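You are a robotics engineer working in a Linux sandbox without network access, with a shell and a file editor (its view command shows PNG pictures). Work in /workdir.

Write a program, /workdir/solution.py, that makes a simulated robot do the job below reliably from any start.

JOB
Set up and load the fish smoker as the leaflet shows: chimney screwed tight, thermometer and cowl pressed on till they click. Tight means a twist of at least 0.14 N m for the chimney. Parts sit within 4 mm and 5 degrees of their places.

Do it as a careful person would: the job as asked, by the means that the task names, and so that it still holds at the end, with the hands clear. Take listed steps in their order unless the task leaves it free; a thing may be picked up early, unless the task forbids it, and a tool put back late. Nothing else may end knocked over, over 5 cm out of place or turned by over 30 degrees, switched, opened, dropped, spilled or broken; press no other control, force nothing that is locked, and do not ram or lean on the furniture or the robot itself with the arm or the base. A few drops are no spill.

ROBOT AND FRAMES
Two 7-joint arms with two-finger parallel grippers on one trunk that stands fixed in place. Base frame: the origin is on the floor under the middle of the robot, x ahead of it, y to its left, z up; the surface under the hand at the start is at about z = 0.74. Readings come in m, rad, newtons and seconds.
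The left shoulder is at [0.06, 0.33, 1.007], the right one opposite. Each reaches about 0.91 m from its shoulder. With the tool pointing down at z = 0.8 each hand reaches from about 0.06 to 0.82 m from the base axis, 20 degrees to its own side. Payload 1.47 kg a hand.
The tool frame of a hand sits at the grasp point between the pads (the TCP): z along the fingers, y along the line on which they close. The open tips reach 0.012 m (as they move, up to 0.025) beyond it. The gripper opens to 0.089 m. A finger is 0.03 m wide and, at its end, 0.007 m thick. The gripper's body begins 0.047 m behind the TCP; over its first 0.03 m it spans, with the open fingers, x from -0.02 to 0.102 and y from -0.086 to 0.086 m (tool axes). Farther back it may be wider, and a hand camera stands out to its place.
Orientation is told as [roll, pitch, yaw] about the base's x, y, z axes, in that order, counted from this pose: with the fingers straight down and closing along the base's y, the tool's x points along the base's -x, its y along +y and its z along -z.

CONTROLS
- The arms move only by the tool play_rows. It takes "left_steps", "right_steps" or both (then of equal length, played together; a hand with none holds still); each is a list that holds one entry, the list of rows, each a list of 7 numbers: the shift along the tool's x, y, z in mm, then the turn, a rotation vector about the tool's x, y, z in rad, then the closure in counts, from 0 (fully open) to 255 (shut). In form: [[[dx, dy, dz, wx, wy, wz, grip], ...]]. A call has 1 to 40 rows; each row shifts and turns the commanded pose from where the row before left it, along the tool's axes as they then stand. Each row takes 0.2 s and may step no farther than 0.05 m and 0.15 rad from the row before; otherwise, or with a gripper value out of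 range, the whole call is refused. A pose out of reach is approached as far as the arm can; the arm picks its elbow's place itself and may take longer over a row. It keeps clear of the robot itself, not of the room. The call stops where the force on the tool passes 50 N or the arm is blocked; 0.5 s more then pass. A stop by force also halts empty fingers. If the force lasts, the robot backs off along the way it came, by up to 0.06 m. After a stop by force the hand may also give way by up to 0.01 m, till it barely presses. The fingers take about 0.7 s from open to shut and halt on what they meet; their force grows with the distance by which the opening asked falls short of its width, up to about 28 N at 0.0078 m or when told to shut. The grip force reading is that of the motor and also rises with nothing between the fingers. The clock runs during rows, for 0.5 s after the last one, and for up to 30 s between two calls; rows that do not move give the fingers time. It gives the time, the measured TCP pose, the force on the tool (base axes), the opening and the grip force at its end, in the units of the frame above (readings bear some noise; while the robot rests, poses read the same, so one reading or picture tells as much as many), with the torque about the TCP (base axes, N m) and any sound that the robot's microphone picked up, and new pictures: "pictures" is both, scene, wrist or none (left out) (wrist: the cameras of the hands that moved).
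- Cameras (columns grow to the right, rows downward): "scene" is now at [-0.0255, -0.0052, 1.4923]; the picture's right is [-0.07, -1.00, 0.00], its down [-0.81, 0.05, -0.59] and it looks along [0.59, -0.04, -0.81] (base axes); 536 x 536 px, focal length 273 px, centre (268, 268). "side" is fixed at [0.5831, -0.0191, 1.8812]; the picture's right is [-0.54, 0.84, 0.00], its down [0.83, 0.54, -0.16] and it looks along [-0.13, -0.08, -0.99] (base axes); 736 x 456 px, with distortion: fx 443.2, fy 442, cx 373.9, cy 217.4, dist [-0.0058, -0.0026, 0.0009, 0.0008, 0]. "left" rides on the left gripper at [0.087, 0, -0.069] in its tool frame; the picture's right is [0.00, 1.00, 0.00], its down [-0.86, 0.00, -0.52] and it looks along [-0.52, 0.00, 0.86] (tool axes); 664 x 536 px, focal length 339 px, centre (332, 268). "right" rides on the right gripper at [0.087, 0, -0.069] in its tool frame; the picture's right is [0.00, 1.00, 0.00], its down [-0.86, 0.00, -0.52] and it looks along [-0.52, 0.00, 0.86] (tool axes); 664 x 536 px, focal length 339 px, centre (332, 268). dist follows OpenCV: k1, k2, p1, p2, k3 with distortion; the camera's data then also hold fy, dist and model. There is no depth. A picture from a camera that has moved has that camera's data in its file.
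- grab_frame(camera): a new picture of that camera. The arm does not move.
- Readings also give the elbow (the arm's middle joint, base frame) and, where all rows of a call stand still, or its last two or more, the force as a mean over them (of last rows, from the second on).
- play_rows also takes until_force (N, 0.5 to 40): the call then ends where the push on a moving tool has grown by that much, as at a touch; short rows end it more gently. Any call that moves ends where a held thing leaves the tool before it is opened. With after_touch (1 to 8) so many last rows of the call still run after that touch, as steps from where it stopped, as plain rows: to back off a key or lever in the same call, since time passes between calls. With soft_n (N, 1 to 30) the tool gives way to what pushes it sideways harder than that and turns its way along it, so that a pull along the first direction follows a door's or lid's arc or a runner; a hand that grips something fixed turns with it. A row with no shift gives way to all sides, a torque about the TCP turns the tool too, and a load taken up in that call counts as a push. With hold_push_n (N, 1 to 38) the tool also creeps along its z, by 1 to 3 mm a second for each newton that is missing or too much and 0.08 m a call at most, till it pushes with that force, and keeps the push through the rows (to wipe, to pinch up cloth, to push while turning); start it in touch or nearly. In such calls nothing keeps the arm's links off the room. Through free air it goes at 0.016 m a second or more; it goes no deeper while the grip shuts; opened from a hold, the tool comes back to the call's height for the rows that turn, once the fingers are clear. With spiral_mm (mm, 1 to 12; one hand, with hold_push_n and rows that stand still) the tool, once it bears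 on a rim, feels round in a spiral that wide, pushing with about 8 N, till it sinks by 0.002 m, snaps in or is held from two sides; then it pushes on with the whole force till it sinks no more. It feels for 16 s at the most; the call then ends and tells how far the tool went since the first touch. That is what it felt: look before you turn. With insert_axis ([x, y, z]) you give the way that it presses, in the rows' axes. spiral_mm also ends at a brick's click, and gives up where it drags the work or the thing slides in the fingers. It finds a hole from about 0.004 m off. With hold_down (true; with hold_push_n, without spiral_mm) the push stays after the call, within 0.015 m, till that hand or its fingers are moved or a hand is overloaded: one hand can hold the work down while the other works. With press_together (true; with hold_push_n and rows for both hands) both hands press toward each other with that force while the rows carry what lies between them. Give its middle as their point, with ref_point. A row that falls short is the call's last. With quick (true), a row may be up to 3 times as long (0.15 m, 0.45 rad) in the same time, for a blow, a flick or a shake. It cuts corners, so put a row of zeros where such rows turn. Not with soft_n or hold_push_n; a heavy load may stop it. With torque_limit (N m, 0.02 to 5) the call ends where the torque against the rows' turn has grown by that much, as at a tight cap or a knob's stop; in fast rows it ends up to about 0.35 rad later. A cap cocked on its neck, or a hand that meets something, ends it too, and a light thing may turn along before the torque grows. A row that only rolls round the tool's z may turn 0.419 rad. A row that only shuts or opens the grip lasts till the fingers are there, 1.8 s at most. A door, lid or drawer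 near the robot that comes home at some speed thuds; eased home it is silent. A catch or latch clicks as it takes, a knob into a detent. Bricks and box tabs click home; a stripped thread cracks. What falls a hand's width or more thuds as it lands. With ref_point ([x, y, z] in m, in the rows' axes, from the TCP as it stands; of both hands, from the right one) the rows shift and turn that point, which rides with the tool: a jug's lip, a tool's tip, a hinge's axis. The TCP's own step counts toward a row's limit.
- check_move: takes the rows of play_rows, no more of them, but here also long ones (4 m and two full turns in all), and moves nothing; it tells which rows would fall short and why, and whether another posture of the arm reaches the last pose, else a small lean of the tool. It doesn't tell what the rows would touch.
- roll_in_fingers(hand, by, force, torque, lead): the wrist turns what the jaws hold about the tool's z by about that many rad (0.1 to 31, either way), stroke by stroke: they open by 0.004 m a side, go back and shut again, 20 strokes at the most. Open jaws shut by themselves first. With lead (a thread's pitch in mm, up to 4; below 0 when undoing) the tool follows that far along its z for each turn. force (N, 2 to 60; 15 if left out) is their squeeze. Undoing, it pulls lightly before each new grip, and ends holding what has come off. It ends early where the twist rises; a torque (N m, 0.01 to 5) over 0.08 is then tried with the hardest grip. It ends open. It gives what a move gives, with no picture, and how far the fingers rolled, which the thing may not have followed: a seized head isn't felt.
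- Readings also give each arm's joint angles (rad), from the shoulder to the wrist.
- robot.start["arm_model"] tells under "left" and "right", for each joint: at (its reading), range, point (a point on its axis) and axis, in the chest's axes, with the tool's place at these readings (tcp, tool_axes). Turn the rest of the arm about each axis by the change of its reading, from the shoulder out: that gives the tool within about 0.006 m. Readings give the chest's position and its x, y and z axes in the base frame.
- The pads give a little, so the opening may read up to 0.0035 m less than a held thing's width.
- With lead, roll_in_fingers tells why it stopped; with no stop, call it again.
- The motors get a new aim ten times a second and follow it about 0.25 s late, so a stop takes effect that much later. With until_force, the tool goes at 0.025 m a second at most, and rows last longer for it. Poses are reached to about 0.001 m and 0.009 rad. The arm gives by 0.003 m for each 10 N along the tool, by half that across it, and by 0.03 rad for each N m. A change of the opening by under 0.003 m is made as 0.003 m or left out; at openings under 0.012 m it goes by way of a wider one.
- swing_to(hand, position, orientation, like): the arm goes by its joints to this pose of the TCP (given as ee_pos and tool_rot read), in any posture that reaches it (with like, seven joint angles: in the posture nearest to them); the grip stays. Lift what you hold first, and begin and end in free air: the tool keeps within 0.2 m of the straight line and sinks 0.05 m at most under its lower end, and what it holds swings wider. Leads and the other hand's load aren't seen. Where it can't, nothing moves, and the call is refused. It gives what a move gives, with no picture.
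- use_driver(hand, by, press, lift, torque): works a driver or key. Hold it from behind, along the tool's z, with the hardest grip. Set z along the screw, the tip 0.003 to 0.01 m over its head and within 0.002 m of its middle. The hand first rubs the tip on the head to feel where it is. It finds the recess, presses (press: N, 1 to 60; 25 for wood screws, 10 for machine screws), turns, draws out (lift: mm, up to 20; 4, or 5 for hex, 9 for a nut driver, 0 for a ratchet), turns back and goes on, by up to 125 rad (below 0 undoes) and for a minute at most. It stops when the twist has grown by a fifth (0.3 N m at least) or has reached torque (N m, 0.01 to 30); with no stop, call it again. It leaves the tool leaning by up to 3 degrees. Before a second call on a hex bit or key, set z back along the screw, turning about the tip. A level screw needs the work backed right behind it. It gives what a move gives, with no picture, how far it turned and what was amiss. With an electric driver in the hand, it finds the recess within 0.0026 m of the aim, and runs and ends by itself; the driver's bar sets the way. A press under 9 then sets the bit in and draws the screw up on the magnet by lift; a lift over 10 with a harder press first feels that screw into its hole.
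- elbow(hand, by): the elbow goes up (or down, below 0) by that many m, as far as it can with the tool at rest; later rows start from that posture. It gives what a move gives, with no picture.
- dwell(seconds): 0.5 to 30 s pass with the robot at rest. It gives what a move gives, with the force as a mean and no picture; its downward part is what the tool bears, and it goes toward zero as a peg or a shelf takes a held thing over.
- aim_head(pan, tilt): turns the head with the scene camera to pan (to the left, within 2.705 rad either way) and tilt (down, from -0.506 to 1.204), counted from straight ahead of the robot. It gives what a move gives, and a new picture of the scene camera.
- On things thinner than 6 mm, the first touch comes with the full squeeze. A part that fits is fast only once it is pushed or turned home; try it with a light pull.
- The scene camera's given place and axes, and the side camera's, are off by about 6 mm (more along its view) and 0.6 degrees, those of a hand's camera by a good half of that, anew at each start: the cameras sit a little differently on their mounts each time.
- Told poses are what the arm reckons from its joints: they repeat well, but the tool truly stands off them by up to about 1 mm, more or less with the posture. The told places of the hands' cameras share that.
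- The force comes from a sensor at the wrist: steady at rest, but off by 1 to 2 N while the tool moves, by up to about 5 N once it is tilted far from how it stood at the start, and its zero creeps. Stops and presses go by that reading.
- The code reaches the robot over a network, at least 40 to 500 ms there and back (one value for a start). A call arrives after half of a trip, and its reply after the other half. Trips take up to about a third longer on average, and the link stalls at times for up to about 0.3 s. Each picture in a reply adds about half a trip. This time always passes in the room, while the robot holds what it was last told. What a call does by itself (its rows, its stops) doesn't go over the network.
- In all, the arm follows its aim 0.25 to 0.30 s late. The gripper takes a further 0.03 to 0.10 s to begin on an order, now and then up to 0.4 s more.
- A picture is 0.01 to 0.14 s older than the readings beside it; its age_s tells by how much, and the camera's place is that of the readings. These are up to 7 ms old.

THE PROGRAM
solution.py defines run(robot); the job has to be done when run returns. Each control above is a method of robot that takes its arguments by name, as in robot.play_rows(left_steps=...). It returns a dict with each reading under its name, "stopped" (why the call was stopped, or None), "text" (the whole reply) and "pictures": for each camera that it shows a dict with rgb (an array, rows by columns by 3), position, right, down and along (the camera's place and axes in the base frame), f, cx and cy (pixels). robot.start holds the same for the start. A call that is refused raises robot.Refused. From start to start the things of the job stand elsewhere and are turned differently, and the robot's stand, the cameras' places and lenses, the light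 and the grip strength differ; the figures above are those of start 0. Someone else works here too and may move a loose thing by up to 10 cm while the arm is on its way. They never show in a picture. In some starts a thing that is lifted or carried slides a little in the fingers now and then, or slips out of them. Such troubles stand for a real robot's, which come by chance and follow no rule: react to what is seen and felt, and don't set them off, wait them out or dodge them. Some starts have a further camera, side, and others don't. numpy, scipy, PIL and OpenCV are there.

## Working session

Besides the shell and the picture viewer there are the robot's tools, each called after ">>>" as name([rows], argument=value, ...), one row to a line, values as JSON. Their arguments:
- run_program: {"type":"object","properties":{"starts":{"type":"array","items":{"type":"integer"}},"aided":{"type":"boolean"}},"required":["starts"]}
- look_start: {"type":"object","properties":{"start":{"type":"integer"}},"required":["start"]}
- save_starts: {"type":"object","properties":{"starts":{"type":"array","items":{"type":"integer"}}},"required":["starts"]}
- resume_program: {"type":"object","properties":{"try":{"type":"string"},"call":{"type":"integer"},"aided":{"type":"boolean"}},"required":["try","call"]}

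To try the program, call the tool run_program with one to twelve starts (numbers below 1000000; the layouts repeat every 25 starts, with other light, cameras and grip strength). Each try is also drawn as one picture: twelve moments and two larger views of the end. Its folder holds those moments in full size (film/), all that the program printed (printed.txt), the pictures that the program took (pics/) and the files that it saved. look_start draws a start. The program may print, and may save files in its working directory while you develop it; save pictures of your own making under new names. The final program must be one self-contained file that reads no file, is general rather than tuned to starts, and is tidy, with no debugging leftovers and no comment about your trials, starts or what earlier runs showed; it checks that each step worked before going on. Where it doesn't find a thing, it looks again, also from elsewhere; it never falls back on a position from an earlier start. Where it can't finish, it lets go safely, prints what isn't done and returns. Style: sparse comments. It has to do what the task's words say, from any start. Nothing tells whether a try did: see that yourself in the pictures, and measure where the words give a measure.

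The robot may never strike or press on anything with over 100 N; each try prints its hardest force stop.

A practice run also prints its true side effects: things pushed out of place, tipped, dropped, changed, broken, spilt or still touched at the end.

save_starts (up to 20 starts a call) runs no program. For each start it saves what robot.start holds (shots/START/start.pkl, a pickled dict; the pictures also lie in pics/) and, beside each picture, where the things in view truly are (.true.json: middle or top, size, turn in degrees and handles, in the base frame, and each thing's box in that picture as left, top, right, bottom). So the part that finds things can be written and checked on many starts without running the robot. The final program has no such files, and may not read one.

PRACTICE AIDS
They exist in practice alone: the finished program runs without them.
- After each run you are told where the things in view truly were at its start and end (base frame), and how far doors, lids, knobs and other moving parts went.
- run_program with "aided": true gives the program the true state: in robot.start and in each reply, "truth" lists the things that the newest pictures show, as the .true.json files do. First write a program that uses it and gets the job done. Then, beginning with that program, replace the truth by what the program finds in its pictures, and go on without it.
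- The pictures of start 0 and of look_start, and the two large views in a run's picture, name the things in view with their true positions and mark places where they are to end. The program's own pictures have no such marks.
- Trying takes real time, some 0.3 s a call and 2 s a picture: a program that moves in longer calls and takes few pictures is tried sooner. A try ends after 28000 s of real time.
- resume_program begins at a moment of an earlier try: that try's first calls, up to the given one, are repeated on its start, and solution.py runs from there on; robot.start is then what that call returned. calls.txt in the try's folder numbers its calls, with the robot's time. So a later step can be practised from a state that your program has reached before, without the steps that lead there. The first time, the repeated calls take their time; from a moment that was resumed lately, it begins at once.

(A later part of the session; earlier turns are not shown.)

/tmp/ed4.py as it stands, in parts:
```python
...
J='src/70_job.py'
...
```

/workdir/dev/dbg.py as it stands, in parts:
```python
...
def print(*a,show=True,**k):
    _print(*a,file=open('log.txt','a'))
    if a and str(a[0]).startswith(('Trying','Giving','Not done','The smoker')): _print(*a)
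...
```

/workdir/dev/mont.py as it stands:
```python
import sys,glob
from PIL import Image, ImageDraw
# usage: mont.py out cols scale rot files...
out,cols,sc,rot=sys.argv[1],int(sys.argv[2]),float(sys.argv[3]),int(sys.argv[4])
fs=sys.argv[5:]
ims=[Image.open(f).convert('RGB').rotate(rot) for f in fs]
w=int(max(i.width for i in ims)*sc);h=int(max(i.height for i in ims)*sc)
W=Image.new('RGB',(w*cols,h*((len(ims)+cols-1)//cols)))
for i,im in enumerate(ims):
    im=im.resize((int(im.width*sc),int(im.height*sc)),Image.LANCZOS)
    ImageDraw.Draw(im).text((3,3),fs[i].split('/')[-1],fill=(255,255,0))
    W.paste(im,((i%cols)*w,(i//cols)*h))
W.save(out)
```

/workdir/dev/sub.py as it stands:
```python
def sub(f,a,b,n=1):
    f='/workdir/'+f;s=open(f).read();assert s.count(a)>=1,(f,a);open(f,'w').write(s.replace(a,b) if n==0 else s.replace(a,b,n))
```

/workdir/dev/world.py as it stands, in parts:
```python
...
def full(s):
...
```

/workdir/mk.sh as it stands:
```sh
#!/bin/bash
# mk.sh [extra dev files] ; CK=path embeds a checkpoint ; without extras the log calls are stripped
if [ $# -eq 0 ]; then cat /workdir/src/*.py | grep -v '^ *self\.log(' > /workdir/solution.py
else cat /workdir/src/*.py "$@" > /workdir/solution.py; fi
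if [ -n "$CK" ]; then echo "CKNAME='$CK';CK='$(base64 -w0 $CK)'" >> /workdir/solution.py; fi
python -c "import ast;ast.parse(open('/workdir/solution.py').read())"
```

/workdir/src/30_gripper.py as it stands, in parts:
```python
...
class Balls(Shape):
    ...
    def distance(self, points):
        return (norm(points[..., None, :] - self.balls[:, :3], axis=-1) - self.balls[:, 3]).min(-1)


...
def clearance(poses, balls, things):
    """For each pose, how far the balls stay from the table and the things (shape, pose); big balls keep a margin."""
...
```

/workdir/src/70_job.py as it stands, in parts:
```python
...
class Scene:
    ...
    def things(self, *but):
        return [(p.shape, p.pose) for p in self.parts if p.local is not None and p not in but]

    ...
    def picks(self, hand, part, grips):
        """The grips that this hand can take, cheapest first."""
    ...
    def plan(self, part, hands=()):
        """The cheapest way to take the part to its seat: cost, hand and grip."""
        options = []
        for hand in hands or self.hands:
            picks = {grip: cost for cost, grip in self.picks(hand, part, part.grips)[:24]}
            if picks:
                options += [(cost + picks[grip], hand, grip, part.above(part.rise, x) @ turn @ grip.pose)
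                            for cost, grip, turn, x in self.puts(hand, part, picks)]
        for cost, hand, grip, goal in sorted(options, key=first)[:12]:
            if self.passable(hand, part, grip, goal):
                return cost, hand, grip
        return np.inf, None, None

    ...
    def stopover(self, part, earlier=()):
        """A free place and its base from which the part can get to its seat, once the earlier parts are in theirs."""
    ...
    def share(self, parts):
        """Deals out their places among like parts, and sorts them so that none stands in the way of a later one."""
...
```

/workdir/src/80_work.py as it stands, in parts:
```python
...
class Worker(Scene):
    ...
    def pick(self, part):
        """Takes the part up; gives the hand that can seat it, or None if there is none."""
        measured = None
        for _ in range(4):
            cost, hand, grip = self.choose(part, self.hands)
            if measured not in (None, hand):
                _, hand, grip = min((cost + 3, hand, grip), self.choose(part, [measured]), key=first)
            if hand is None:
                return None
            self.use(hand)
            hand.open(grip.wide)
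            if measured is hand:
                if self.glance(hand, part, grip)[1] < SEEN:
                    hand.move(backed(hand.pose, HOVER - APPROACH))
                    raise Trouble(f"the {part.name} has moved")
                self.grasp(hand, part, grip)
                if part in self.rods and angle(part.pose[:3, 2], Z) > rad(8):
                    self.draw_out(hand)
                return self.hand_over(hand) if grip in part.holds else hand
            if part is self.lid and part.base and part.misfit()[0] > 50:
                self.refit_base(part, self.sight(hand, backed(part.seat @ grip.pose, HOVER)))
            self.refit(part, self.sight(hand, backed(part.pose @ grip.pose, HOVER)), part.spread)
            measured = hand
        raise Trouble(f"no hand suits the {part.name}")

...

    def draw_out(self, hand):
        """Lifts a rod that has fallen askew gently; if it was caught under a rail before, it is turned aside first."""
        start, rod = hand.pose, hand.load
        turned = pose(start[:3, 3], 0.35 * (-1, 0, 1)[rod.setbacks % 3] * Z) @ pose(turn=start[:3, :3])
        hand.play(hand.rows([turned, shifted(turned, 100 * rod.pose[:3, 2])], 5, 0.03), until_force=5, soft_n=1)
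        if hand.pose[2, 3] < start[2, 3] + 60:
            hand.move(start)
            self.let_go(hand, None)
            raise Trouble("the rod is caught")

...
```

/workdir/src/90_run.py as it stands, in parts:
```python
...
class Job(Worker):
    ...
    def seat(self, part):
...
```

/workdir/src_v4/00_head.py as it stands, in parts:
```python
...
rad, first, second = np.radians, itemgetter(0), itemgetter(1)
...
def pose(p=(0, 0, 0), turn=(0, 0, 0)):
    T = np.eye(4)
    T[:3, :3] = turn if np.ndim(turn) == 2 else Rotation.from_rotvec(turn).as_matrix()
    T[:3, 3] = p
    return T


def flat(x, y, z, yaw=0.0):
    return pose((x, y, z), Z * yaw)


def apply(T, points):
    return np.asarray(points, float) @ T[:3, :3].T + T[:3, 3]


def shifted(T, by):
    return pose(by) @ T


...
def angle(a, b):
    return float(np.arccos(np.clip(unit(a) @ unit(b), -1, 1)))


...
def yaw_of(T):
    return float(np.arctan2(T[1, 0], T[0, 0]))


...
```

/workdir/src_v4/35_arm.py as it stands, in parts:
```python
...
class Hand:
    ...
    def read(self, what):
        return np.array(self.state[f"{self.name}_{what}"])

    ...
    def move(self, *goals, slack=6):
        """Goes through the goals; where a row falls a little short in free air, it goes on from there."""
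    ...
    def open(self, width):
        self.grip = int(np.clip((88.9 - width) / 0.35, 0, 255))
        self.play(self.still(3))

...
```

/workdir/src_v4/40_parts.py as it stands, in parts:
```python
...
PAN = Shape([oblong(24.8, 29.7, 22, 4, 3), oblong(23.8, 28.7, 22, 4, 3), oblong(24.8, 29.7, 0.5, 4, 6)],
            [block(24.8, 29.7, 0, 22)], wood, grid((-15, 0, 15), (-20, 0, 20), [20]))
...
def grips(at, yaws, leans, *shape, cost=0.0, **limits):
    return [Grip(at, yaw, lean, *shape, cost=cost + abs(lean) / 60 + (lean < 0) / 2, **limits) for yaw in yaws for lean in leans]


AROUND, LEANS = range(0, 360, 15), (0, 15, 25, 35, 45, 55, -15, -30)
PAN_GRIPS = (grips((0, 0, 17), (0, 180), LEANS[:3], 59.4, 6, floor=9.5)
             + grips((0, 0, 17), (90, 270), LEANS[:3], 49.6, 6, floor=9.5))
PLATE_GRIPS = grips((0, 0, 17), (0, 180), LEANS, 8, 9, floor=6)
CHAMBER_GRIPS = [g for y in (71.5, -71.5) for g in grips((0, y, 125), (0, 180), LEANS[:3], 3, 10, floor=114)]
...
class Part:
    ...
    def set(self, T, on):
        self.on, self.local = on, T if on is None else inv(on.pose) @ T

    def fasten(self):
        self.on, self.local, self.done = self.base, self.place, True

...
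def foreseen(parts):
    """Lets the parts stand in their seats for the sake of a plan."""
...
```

View /workdir/runs/039_start138/film.png

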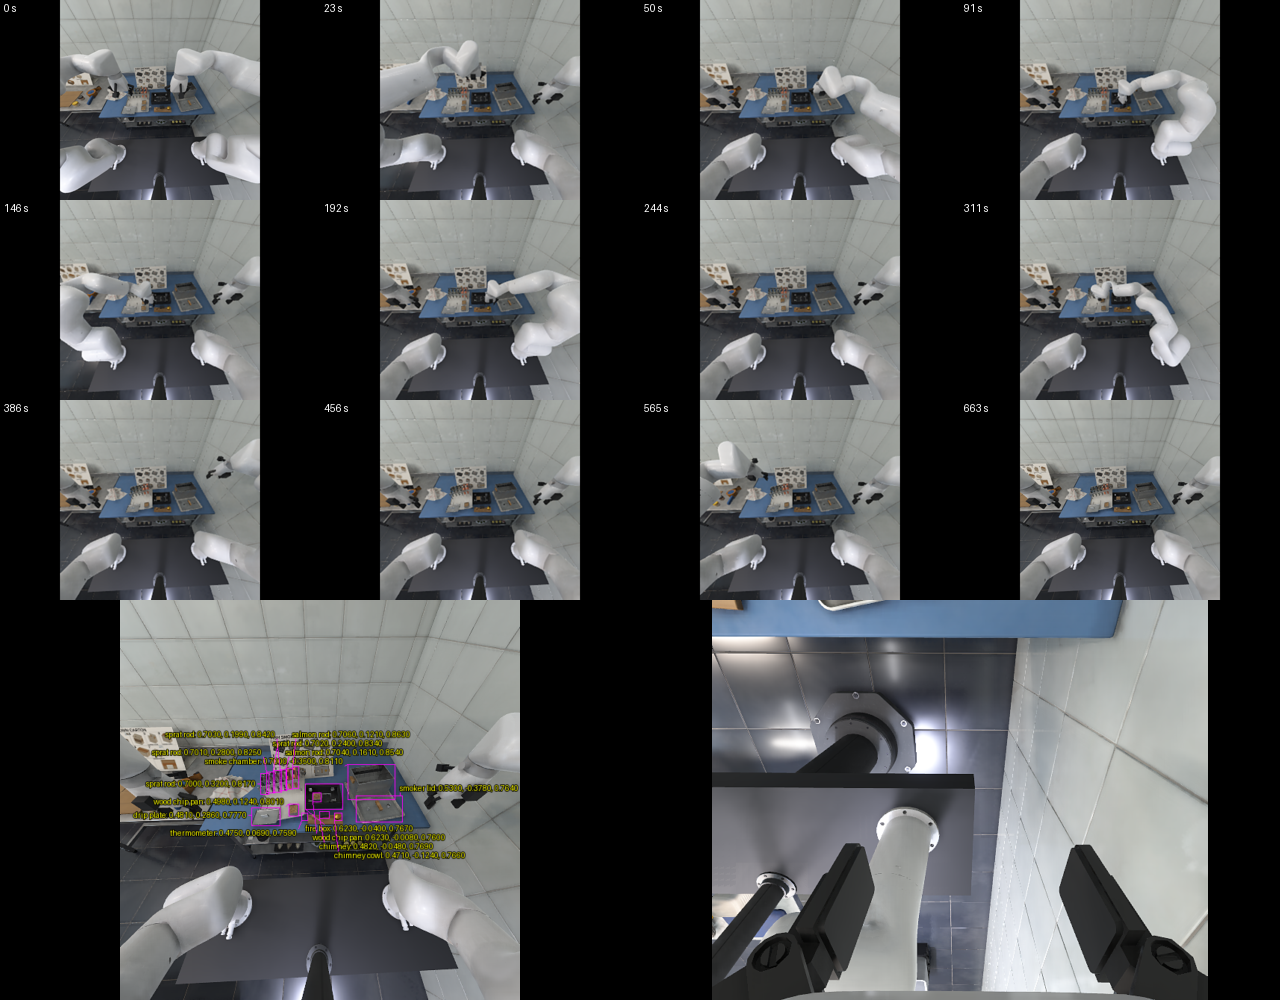

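```bash
cd /workdir && python dev/tx.py 39 138 110 126 | cut -c1-260; ls runs/039_start138/f0*; python dev/mont.py /tmp/a.png 3 0.9 180 runs/039_start138/f004* runs/039_start138/f005* runs/039_start138/f006* runs/039_start138/f007* runs/039_start138/f008* runs/039_start138/f014*
```

```text
110 play_ r [0.4851,0.02,0.9338] [-0.014,0.436,-3.105] [0.6,-0.1,0.6] 0.0599 
111 play_ r [0.5328,0.1833,0.8368] [-0.038,0.424,-3.077] [0.6,-0.1,-0.1] 0.0599 
113 play_ r [0.5702,0.1852,0.839] [-0.038,0.433,-3.077] [0.7,0.1,0.3] 0.0599 
116 play_ r [0.5735,0.188,0.8398] [0.003,0.391,-3.077] [0.3,-0.1,0.2] 0.0599 
117 play_ r [0.5848,0.1891,0.8128] [0.003,0.391,-3.077] [0.4,0.0,0.2] 0.0599 
120 play_ r [0.5978,0.19,0.7802] [-0.004,0.4,-3.079] [0.6,-0.1,0.2] 0.0599 
121 play_ r [0.5977,0.19,0.7802] [-0.004,0.398,-3.079] [0.5,-0.3,0.2] 0.0501 
122 play_ r [0.6184,-0.0088,0.8469] [0.002,0.433,-3.135] [0.7,-0.2,0.0] 0.0501 
124 play_ r [0.6163,-0.0095,0.8435] [0.004,0.459,-3.133] [0.4,0.0,-0.6] 0.0501 
125 play_ r [0.6162,-0.0086,0.7991] [0.004,0.459,3.14] [0.3,-0.2,0.0] 0.0501 
runs/039_start138/f001_study_chimney.jpg
runs/039_start138/f002_study_thermometer.jpg
runs/039_start138/f003_study_cowl.jpg
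runs/039_start138/f004_fit_pan.jpg
runs/039_start138/f005_glance_pan.jpg
runs/039_start138/f006_fit_pan.jpg
runs/039_start138/f007_glance_pan.jpg
runs/039_start138/f008_held_pan.jpg
runs/039_start138/f009_fit_box.jpg
runs/039_start138/f010_held_pan.jpg
runs/039_start138/f011_fit_box.jpg
runs/039_start138/f012_fit_box.jpg
runs/039_start138/f013_fit_pan.jpg
runs/039_start138/f014_fit_pan.jpg
runs/039_start138/f015_fit_pan.jpg
runs/039_start138/f016_glance_pan.jpg
runs/039_start138/f017_held_pan.jpg
```

View /tmp/a.png

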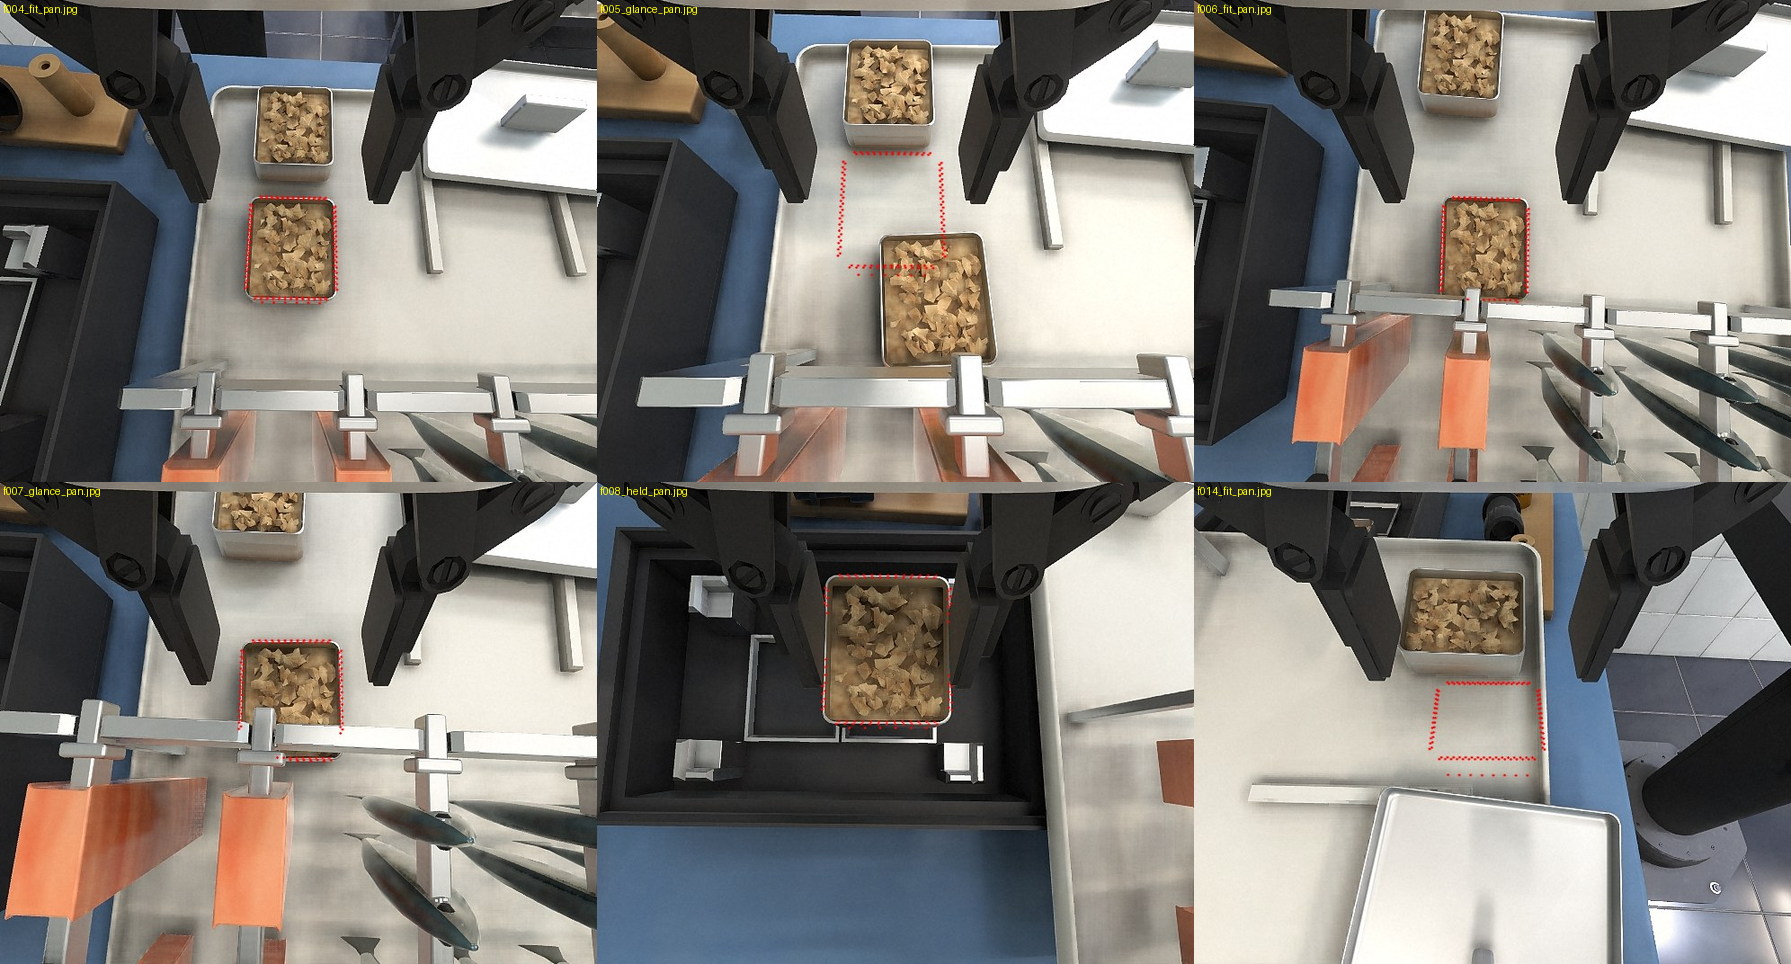

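```bash
cd /workdir && python - <<'E'
exec(open('/workdir/dev/sub.py').read())
sub('src/80_work.py','''                if part in self.rods and angle(part.pose[:3, 2], Z) > rad(8):
                    self.draw_out(hand)
''','''                if part not in self.rods:
                    self.clear_rails(hand)
                elif angle(part.pose[:3, 2], Z) > rad(8):
                    self.draw_out(hand)
''')
sub('src/80_work.py','''    def draw_out(self, hand):
''','''    def clear_rails(self, hand):
        """Draws a load that lies under the rod stand out to the open side, so that it can be lifted."""
        part, outward = hand.load, -self.stand.pose[:3, 1]
        rim = np.pad(part.shape.edges[:, :3], ((0, 0), (0, 1)))
        overhead = [(p.shape, p.pose) for p in (self.stand, *self.rods) if self.stand in (p, p.on)]
        for way in np.arange(0, 100, 10)[:, None] * outward:
            if clearance([shifted(part.pose, way + up * Z) for up in range(28, 110, 6)], rim, overhead).min() > 6:
                if way.any():
                    hand.origin = shifted(part.pose, way), None
                    hand.move(shifted(hand.pose, 28 * Z), shifted(hand.pose, 28 * Z + way))
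                return

    def draw_out(self, hand):
''')
E
grep -n "part.set(best\[0\], None)" src/80_work.py; ls runs/039_start138/ck*; for d in runs/039*; do grep -E 'down thermometer' $d/log.txt | cut -c1-80 | head -3; done; for d in runs/039*; do grep -c 'down' $d/log.txt; done
```

```text
93:        part.set(best[0], None)
runs/039_start138/ck_069_survey.pkl
runs/039_start138/ck_108_survey.pkl
runs/039_start138/ck_133_wood_chip_pan.pkl
runs/039_start138/ck_168_survey.pkl
runs/039_start138/ck_216_survey.pkl
runs/039_start138/ck_242_survey.pkl
runs/039_start138/ck_268_survey.pkl
runs/039_start138/ck_294_survey.pkl
1119/501 down thermometer [ 0.2  0.1 11. ] [-0.17, -0.01, 0.28] [ 0.5 -1.   1. ]
1146/510 down thermometer [ 0.8 -0.   2.6] [-0.67, 1.19, 0.15] [-0.6  0.2  2.5] 
1136/532 down thermometer [-0.3  0.5 11.7] [-0.01, -0.08, 0.1] [0.  0.5 1.4] sto
1150/537 down thermometer [2.  0.3 1.9] [-0.38, 0.31, -0.12] [ 0.  -0.2  0.4] st
1106/536 down thermometer [-0.3  0.6 12.3] [0.15, 0.06, 0.02] [-0.1  1.1  1.8] s
1120/541 down thermometer [0.7 0.5 1.9] [-0.45, 1.01, -0.0] [-1.6  0.2  2.9] sto
1101/491 down thermometer [-0.9  0.7 10.6] [-0.12, -0.18, 0.06] [0.1 0.  1.5] st
1116/496 down thermometer [1.4 0.  1.4] [0.42, 0.9, -0.02] [0.5 0.  0.5] stopped
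977/495 down thermometer [-0.1 -0.  11.8] [-0.3, 0.22, -0.05] [-0.1 -0.8  0.5] s
991/500 down thermometer [ 1.6 -0.3  2.1] [-0.73, 0.97, 0.11] [-0.3 -0.9 -0.2] s
1054/527 down thermometer [ 0.  -0.8 12.9] [-0.42, -0.2, 0.2] [ 0.8 -1.7  1.2] s
1077/535 down thermometer [ 1.8 -0.7  1.7] [-1.49, 0.69, 0.03] [-0.7 -0.1  1.1] 
19
17
18
17
17
16
1
```

```bash
cd /workdir && python - <<'E'
exec(open('/workdir/dev/sub.py').read())
sub('src/80_work.py','for p in (self.stand, *self.rods) if self.stand in (p, p.on)]','for p in (self.stand, *self.rods) if p.local is not None and not p.done]')
E
cat > dev/only.py <<'E'
def _o(J):
    J.pans[0].setbacks=0;J.seat(J.pans[0]);J.seat(J.pans[1])
Job.assemble=_o
E
CK=runs/039_start138/ck_108_survey.pkl ./mk.sh dev/dbg.py dev/only.py
```

```text
(no output)
```

>>> resume_program(try="039_start138", call=108)

```text
start 138: the program ran to its end; ended at 384 s after 55 calls; force stops 0; side effects: none; picture: runs/040_start138/film.png
truly, at the start (base frame, m): fire box middle [0.623, -0.04, 0.767], turned -90.0 degrees; drip plate middle [0.466, 0.329, 0.766], turned 86.0 degrees; smoke chamber middle [0.7, -0.349, 0.811], turned -81.0 degrees; wood chip pan middle [0.483, 0.165, 0.755], turned -89.0 degrees; wood chip pan middle [0.565, 0.167, 0.755], turned -89.0 degrees; sprat rod middle [0.686, 0.352, 0.81], turned -89.0 degrees; salmon rod middle [0.69, 0.188, 0.814], turned -89.0 degrees; sprat rod middle [0.687, 0.311, 0.81], turned -89.0 degrees; sprat rod middle [0.688, 0.27, 0.81], turned -89.0 degrees; salmon rod middle [0.691, 0.147, 0.814], turned -89.0 degrees; sprat rod middle [0.689, 0.229, 0.81], turned -89.0 degrees; smoker lid middle [0.53, -0.378, 0.764], turned -81.0 degrees; thermometer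 middle [0.476, 0.087, 0.759], turned -94.0 degrees; chimney middle [0.482, -0.048, 0.769], turned 6.0 degrees; chimney cowl middle [0.471, -0.124, 0.766], turned 7.0 degrees; fittings holder middle [0.462, -0.054, 0.763], turned -93.0 degrees
truly, at the end (base frame, m): fire box middle [0.623, -0.04, 0.767], turned -90.0 degrees; drip plate middle [0.466, 0.329, 0.766], turned 86.0 degrees; smoke chamber middle [0.7, -0.349, 0.811], turned -81.0 degrees; wood chip pan middle [0.623, -0.072, 0.76], turned -90.0 degrees; wood chip pan middle [0.623, -0.008, 0.76], turned -90.0 degrees; sprat rod middle [0.686, 0.352, 0.81], turned -89.0 degrees; salmon rod middle [0.69, 0.188, 0.814], turned -89.0 degrees; sprat rod middle [0.687, 0.311, 0.81], turned -89.0 degrees; sprat rod middle [0.688, 0.27, 0.81], turned -89.0 degrees; salmon rod middle [0.691, 0.147, 0.814], turned -89.0 degrees; sprat rod middle [0.689, 0.229, 0.81], turned -89.0 degrees; smoker lid middle [0.53, -0.378, 0.764], turned -81.0 degrees; thermometer middle [0.476, 0.087, 0.759], turned -94.0 degrees; chimney middle [0.482, -0.048, 0.769], turned 6.0 degrees; chimney cowl middle [0.471, -0.124, 0.766], turned 7.0 degrees
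Not done: drip plate, smoke chamber, smoker lid, sprat rod, sprat rod, sprat rod, sprat rod, salmon rod, salmon rod, chimney, thermometer, chimney cowl
```

```bash
cd /workdir; for d in runs/02[4-9]* runs/03*; do if [ -f $d/log.txt ] && grep -qE 'has moved|not where it was' $d/log.txt; then echo $d; grep -E 'has moved|not where it was' $d/log.txt | sort | uniq -c | cut -c1-80; grep 'locate pan' $d/log.txt | head -4 | cut -c1-80; fi; done; cat dev/t2.py | head -40
```

```text
runs/024_start51
      4 Trying again: the sprat rod is not where it was.
42/17 locate pan (array([557.1,  34.6, 740. ]), -94) 0.79
42/17 locate pan (array([473.8,  40.7, 739.1]), 86) 0.76
runs/024_start58
      4 Trying again: the sprat rod is not where it was.
37/18 locate pan (array([505.5, 164.3, 745.4]), 165) 0.58
37/18 locate pan (array([588.3, 168.4, 742.6]), -175) 0.54
98/45 locate pan (array([513.2, 162.6, 745.4]), 167) 0.56
98/45 locate pan (array([621.6, 140. , 742.8]), -174) 0.56
runs/026_start14
      1 Trying the sprat rod is not where it was
46/28 locate pan (array([486.1,  61.7, 737.7]), 90) 0.72
46/28 locate pan (array([569.7,  60.5, 738. ]), -89) 0.71
runs/029_start121
      1 Trying again: the wood chip pan has moved.
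48/28 locate pan (array([396.6,  70. , 739. ]), 87) 0.73
48/28 locate pan (array([471.1,  58.6, 740.4]), -173) 0.71
258/108 locate pan (array([396.4,  99.3, 740.2]), 87) 0.71
258/108 locate pan (array([472.6,  58.1, 740.5]), -172) 0.73
runs/030_start206
      1 Trying again: the sprat rod is not where it was.
45/29 locate pan (array([466. ,  85.4, 744.1]), -88) 0.71
45/29 locate pan (array([382.2,  81.4, 745.9]), 92) 0.7
168/99 locate pan (array([466. ,  85.9, 744.6]), -88) 0.72
168/99 locate pan (array([382.1,  81.7, 745.6]), 92) 0.67
runs/034_start110
      1 Trying again: the wood chip pan has moved.
47/28 locate pan (array([396.7, 123. , 745.6]), 90) 0.68
47/28 locate pan (array([485.9, 141.7, 745. ]), 91) 0.63
266/108 locate pan (array([395.3, 122.7, 745.9]), 91) 0.68
266/108 locate pan (array([494.9, 107. , 745.7]), 89) 0.65
runs/036_start112
      1 Trying again: the smoker lid is not where it was.
53/28 locate pan (array([478.8,  73.4, 743.1]), -89) 0.74
53/28 locate pan (array([408.4, 101.9, 740.2]), -177) 0.72
runs/037_start125
      1 Trying again: the wood chip pan has moved.
50/31 locate pan (array([489.3, 117.7, 745.3]), -89) 0.81
50/31 locate pan (array([408.4, 116.6, 745.2]), -89) 0.76
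317/140 locate pan (array([486.4, 142.1, 744.6]), -89) 0.8
runs/039_start138
      1 Trying again: the wood chip pan has moved.
      1 Trying again: the wood chip pan is not where it was.
50/28 locate pan (array([566.4, 167. , 743. ]), -88) 0.78
50/28 locate pan (array([484.7, 165.1, 742.5]), -88) 0.76
283/108 locate pan (array([604. , 191.3, 742.4]), -85) 0.76
283/108 locate pan (array([484.8, 165.3, 742.5]), -89) 0.78
from world import *
Scene.log=lambda *a:None
for s in map(int,sys.argv[1:]):
    t0=time.time();J=full(s);out=f"{s:2d} "
    def go(*P):
        global out
        for p in (J.share(P) if len(P)>1 else P):
            c,h,g=J.choose(p,J.hands)
            tag=p.name.split()[-1][:2] if 'rod' not in p.name else p.name[:2]
            out+=f"|{tag} "+(f"{h.name[0]}{c:.0f}"+('H' if g in p.holds else '')+('t' if g.wide-g.width<9 else '') if h else 'NONE'+('(relay)' if J.stopover(p) is not None else ''))
            p.fasten()
            if p in(J.thermometer,J.cowl):
                try: h,T=J.pressing(p);out+=f" p{h.name[0]}{np.degrees(angle(T[:3,2],-Z)):.0f}"
                except Trouble: out+=' NOPRESS'
    def shift(p,e):
        global out
        sp=J.stopover(p,e);out+=f"|SHIFT {p.name} {None if sp is None else sp[0][:3,3].round()}"
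        if sp: p.set(*sp)
    J.survey=J.free_hands=lambda *a:None;J.fit_in=go;J.shift=shift;J.make_room=lambda:Job.make_room(J);Job.assemble(J)
    print(out,round(time.time()-t0),flush=True)
```

```bash
cd /workdir/dev && cat > mv1.py <<'E'
from world import *
Scene.log=lambda *a:None
rng=np.random.default_rng(int(sys.argv[1]));res=[]
for s in range(int(sys.argv[1]),25,2):
    J=full(s);Q=J.share(J.pans);p=Q[0];T0=p.pose;out=f'{s}: base {J.plan(p)[0]:.1f} |'
    rim=np.pad(np.vstack([PAN.edges[:,:3]*[1,1,0]+z*Z for z in (3,12,22)]),((0,0),(0,1)))
    k=0
    for _ in range(200):
        a=rng.uniform(0,6.28);r=rng.uniform(20,60);T=shifted(T0,r*np.array([np.cos(a),np.sin(a),0]))@flat(0,0,0,rng.uniform(-.08,.08))
        loc=apply(inv(J.stand.pose),T[:3,3])
        if abs(loc[0])>115 or loc[1]<-225: continue
        if min(sh.distance(apply(inv(U)@T,rim[:,:3])).min() for sh,U in J.things(p))<2: continue
        p.set(T,None);c=J.plan(p)[0];tag=f'{c:.0f}'
        if c==np.inf:
            if J.stopover(p): tag='relay'
            else:
                with foreseen([Q[1]]): tag='after' if J.plan(p)[0]<np.inf or J.stopover(p) else f'NONE{loc[:2].round()}'
        out+=' '+tag;k+=1
        if k==8: break
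    print(out,flush=True)
E
(python mv1.py 0 > /tmp/m0.txt &  python mv1.py 1 > /tmp/m1.txt; wait); cat /tmp/m0.txt /tmp/m1.txt
```

```text
0: base 1.0 | 2 1 1 2 2 1 1 1
2: base 1.3 | 2 2 1 3 2 1 2 2
4: base 1.7 | 1 2 NONE[ 60. -85.] 2 NONE[ 71. -97.] NONE[ 50. -87.] 1 NONE[ 90. -91.]
6: base 1.1 | 1 2 1 5 1 2 1 2
8: base 1.0 | 1 2 1 1 1 1 1 1
10: base 0.9 | 3 2 2 9 1 1 2 8
12: base 1.1 | 1 1 1 1 1 1 1 2
14: base 1.1 | 1 2 NONE[  31. -120.] 2 1 2 1 1
16: base 1.4 | NONE[  40. -107.] NONE[  40. -107.] 2 3 NONE[ 56. -80.] 2 2 3
18: base 1.0 | 1 1 2 2 2 1 1 3
20: base 1.1 | 2 2 1 2 1 1 1 2
22: base 0.8 | NONE[  52. -115.] 1 NONE[  49. -142.] 2 1 1 NONE[ 69. -80.] 2
24: base 1.4 | 1 1 1 1 1 1 1 1
1: base 1.0 | 1 NONE[  50. -119.] NONE[  54. -132.] 2 2 5 2 1
3: base 1.4 | NONE[ 73. -79.] 1 2 1 2 2 2 2
5: base 1.3 | 2 2 2 2 2 2 2 2
7: base 1.2 | 2 1 1 2 NONE[ 91. -85.] 2 1 5
9: base 1.3 | 2 4 3 1 1 1 2 3
11: base 0.9 | 1 1 3 2 1 2 2 1
13: base 1.0 | 1 1 2 2 1 2 2 2
15: base 1.2 | 1 1 1 2 1 2 1 1
17: base 1.1 | 1 1 1 2 1 1 1 2
19: base 1.0 | 1 1 1 1 1 1 1 1
21: base 1.6 | 1 3 1 1 1 1 1 2
23: base 0.9 | 1 2 1 NONE[  38. -113.] NONE[  42. -114.] 1 1 7
```

```bash
cd /workdir/dev && cat > mv2.py <<'E'
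from world import *
Scene.log=lambda *a:None
rng=np.random.default_rng(int(sys.argv[1]))
def G(leans,gaps,offs=(0,)):
    return [g for gap in gaps for o in offs for g in grips((o,0,17),(0,180),leans,59.4,6,gap,floor=9.5,cost=abs(o)/10)+grips((0,o,17),(90,270),leans,49.6,6,gap,floor=9.5,cost=abs(o)/10)]
V={'now':G(LEANS[:3],(5,)),'l45':G(LEANS[:5],(5,)),'l45g3':G(LEANS[:5],(5,3)),'l55g3':G(LEANS[:6],(5,3)),'off':G(LEANS[:3],(5,),(0,14,-14)),'all':G(LEANS[:5],(5,3),(0,14,-14))}
bad={k:0 for k in V};n=0
for s in range(int(sys.argv[1]),25,2):
    J=full(s);Q=J.share(J.pans);p=Q[0];T0=p.pose
    rim=np.pad(np.vstack([PAN.edges[:,:3]*[1,1,0]+z*Z for z in (3,12,22)]),((0,0),(0,1)))
    k=0
    for _ in range(400):
        a=rng.uniform(0,6.28);r=rng.uniform(20,60);T=shifted(T0,r*np.array([np.cos(a),np.sin(a),0]))@flat(0,0,0,rng.uniform(-.08,.08))
        loc=apply(inv(J.stand.pose),T[:3,3])
        if abs(loc[0])>115 or loc[1]<-225: continue
        if min(sh.distance(apply(inv(U)@T,rim[:,:3])).min() for sh,U in J.things(p))<2: continue
        p.set(T,None);n+=1;o=''
        for key,g in V.items():
            p.grips=g
            if J.plan(p)[0]<np.inf:
                if key=='now': break
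                continue
            if J.stopover(p): o+=f' {key}:relay';continue
            with foreseen([Q[1]]):
                if J.plan(p)[0]<np.inf or J.stopover(p): o+=f' {key}:after';continue
            bad[key]+=1;o+=f' {key}:NONE'
        if o: print(s,loc[:2].round(),round(np.degrees(yaw_of(inv(J.stand.pose)@T))),o)
        k+=1
        if k==14: break
print(n,bad)
E
(python mv2.py 0 > /tmp/m0.txt &  python mv2.py 1 > /tmp/m1.txt; wait); cat /tmp/m0.txt /tmp/m1.txt
```

```text
2 [  36. -130.] -173  now:NONE
4 [ 90. -94.] 144  now:NONE l45:NONE
4 [ 39. -83.] 137  now:NONE l45:NONE l45g3:NONE l55g3:NONE off:NONE all:NONE
4 [  9. -94.] 143  now:NONE
4 [  92. -103.] 138  now:NONE
4 [ 39. -91.] 135  now:NONE l45:NONE l45g3:NONE l55g3:NONE off:NONE all:relay
4 [ 83. -87.] 143  now:NONE l45:NONE l45g3:NONE l55g3:NONE
4 [ 45. -84.] 139  now:NONE l45:NONE l45g3:NONE l55g3:NONE off:NONE all:relay
10 [  28. -143.] -180  now:NONE l45:NONE
10 [  26. -143.] -178  now:NONE l45:NONE l45g3:NONE l55g3:NONE
14 [ 72. -79.] -3  now:NONE
16 [ 39. -89.] -2  now:NONE off:NONE
16 [  48. -125.] -1  now:NONE
16 [  43. -111.] 5  now:NONE l45:NONE l45g3:NONE l55g3:NONE off:NONE all:NONE
18 [ 74. -83.] 3  now:NONE
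22 [  57. -106.] 3  now:NONE l45:NONE
22 [  48. -140.] 2  now:NONE l45:NONE l45g3:NONE l55g3:NONE off:NONE
182 {'now': 17, 'l45': 10, 'l45g3': 7, 'l55g3': 7, 'off': 6, 'all': 2}
1 [  50. -119.] 2  now:NONE l45:NONE l45g3:NONE l55g3:NONE off:NONE all:NONE
1 [  54. -132.] 4  now:NONE l45:NONE l45g3:NONE l55g3:NONE off:NONE
1 [ 70. -80.] 4  now:NONE
1 [  49. -110.] -2  now:NONE l45:NONE l45g3:NONE l55g3:NONE
7 [ 79. -82.] -167  now:NONE
9 [ 83. -96.] 154  now:NONE
11 [  60. -115.] -4  now:NONE
11 [  59. -124.] 2  now:NONE l45:NONE l45g3:NONE l55g3:NONE off:NONE
11 [  59. -146.] -4  now:after l45:after l45g3:after l55g3:after
17 [ 86. -83.] 4  now:NONE
19 [ 84. -82.] 1  now:NONE
19 [  22. -137.] 1  now:NONE l45:NONE l45g3:NONE l55g3:NONE off:NONE
19 [  21. -116.] 4  now:NONE l45:NONE l45g3:NONE l55g3:NONE off:NONE all:NONE
23 [ 64. -80.] 4  now:NONE
23 [  45. -142.] 5  now:NONE l45:NONE off:NONE
23 [  41. -119.] 2  now:NONE l45:NONE l45g3:NONE l55g3:NONE
23 [ 35. -93.] -1  now:NONE l45:NONE
168 {'now': 16, 'l45': 9, 'l45g3': 7, 'l55g3': 7, 'off': 6, 'all': 2}
```

```bash
cd /workdir && python - <<'E'
exec(open('/workdir/dev/sub.py').read())
sub('src/40_parts.py','''PAN_GRIPS = (grips((0, 0, 17), (0, 180), LEANS[:3], 59.4, 6, floor=9.5)
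             + grips((0, 0, 17), (90, 270), LEANS[:3], 49.6, 6, floor=9.5))
''','''PAN_GRIPS = [g for side, yaws, width in ((X, (0, 180), 59.4), (Y, (90, 270), 49.6)) for off in (0, 14, -14) for gap in (5, 3)
             for g in grips(off * side + 17 * Z, yaws, LEANS[:5], width, 6, gap, floor=9.5, cost=abs(off) / 7)]
''')
sub('src/70_job.py','self.picks(hand, part, part.grips)[:24]}','self.picks(hand, part, part.grips)[:32]}')
E
cd dev && cat > mv3.py <<'E'
from world import *
Scene.log=lambda *a:None
for s in range(int(sys.argv[1]),25,2):
    J=full(s);t0=time.time();o=''
    for p in J.share(J.pans):
        c,h,g=J.plan(p);o+=f' | {h.name[0]}{c:.1f} lean {np.degrees(angle(g.pose[:3,2],-Z)):.0f} cost {g.cost:.1f}' if h else ' | NONE '+str(J.stopover(p) is not None);p.fasten()
    print(s,o,round(time.time()-t0,1))
E
(python mv3.py 0 > /tmp/m0.txt &  python mv3.py 1 > /tmp/m1.txt; wait); cat /tmp/m0.txt /tmp/m1.txt
```

```text
0  | r1.0 lean 0 cost 0.0 | r1.2 lean 0 cost 0.0 4.2
2  | l1.3 lean 15 cost 0.2 | r1.2 lean 0 cost 0.0 3.9
4  | l1.3 lean 35 cost 0.6 | r1.2 lean 0 cost 0.0 4.2
6  | r1.1 lean 15 cost 0.2 | r1.2 lean 0 cost 0.0 3.9
8  | r1.0 lean 15 cost 0.2 | r0.8 lean 0 cost 0.0 4.1
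10  | r0.9 lean 0 cost 0.0 | r1.2 lean 0 cost 0.0 4.0
12  | r1.1 lean 15 cost 0.2 | r0.7 lean 0 cost 0.0 3.6
14  | r1.1 lean 15 cost 0.2 | r1.2 lean 0 cost 0.0 3.7
16  | r1.4 lean 0 cost 0.0 | r1.2 lean 0 cost 0.0 3.6
18  | r1.0 lean 15 cost 0.2 | r1.2 lean 0 cost 0.0 3.7
20  | r1.1 lean 15 cost 0.2 | r1.2 lean 0 cost 0.0 3.7
22  | r0.8 lean 0 cost 0.0 | r1.2 lean 0 cost 0.0 3.5
24  | r1.0 lean 15 cost 0.2 | r6.6 lean 35 cost 2.6 2.9
1  | r1.0 lean 15 cost 0.2 | r1.2 lean 0 cost 0.0 4.0
3  | r1.4 lean 15 cost 0.2 | r1.2 lean 0 cost 0.0 3.7
5  | r1.3 lean 15 cost 0.2 | r1.4 lean 0 cost 0.0 3.5
7  | r1.2 lean 15 cost 0.2 | r1.2 lean 0 cost 0.0 3.7
9  | l1.3 lean 0 cost 0.0 | r1.2 lean 0 cost 0.0 4.2
11  | r0.9 lean 0 cost 0.0 | r1.2 lean 0 cost 0.0 3.9
13  | r1.0 lean 15 cost 0.2 | r1.2 lean 0 cost 0.0 3.6
15  | l1.2 lean 15 cost 0.2 | r1.2 lean 0 cost 0.0 3.6
17  | r1.1 lean 15 cost 0.2 | r1.2 lean 0 cost 0.0 3.6
19  | r1.0 lean 15 cost 0.2 | r1.2 lean 0 cost 0.0 3.7
21  | l1.6 lean 0 cost 0.0 | r1.2 lean 0 cost 0.0 3.9
23  | r0.9 lean 0 cost 0.0 | r1.2 lean 0 cost 0.0 3.8
```

```bash
cd /workdir && ./mk.sh dev/dbg.py
```

```text
(no output)
```

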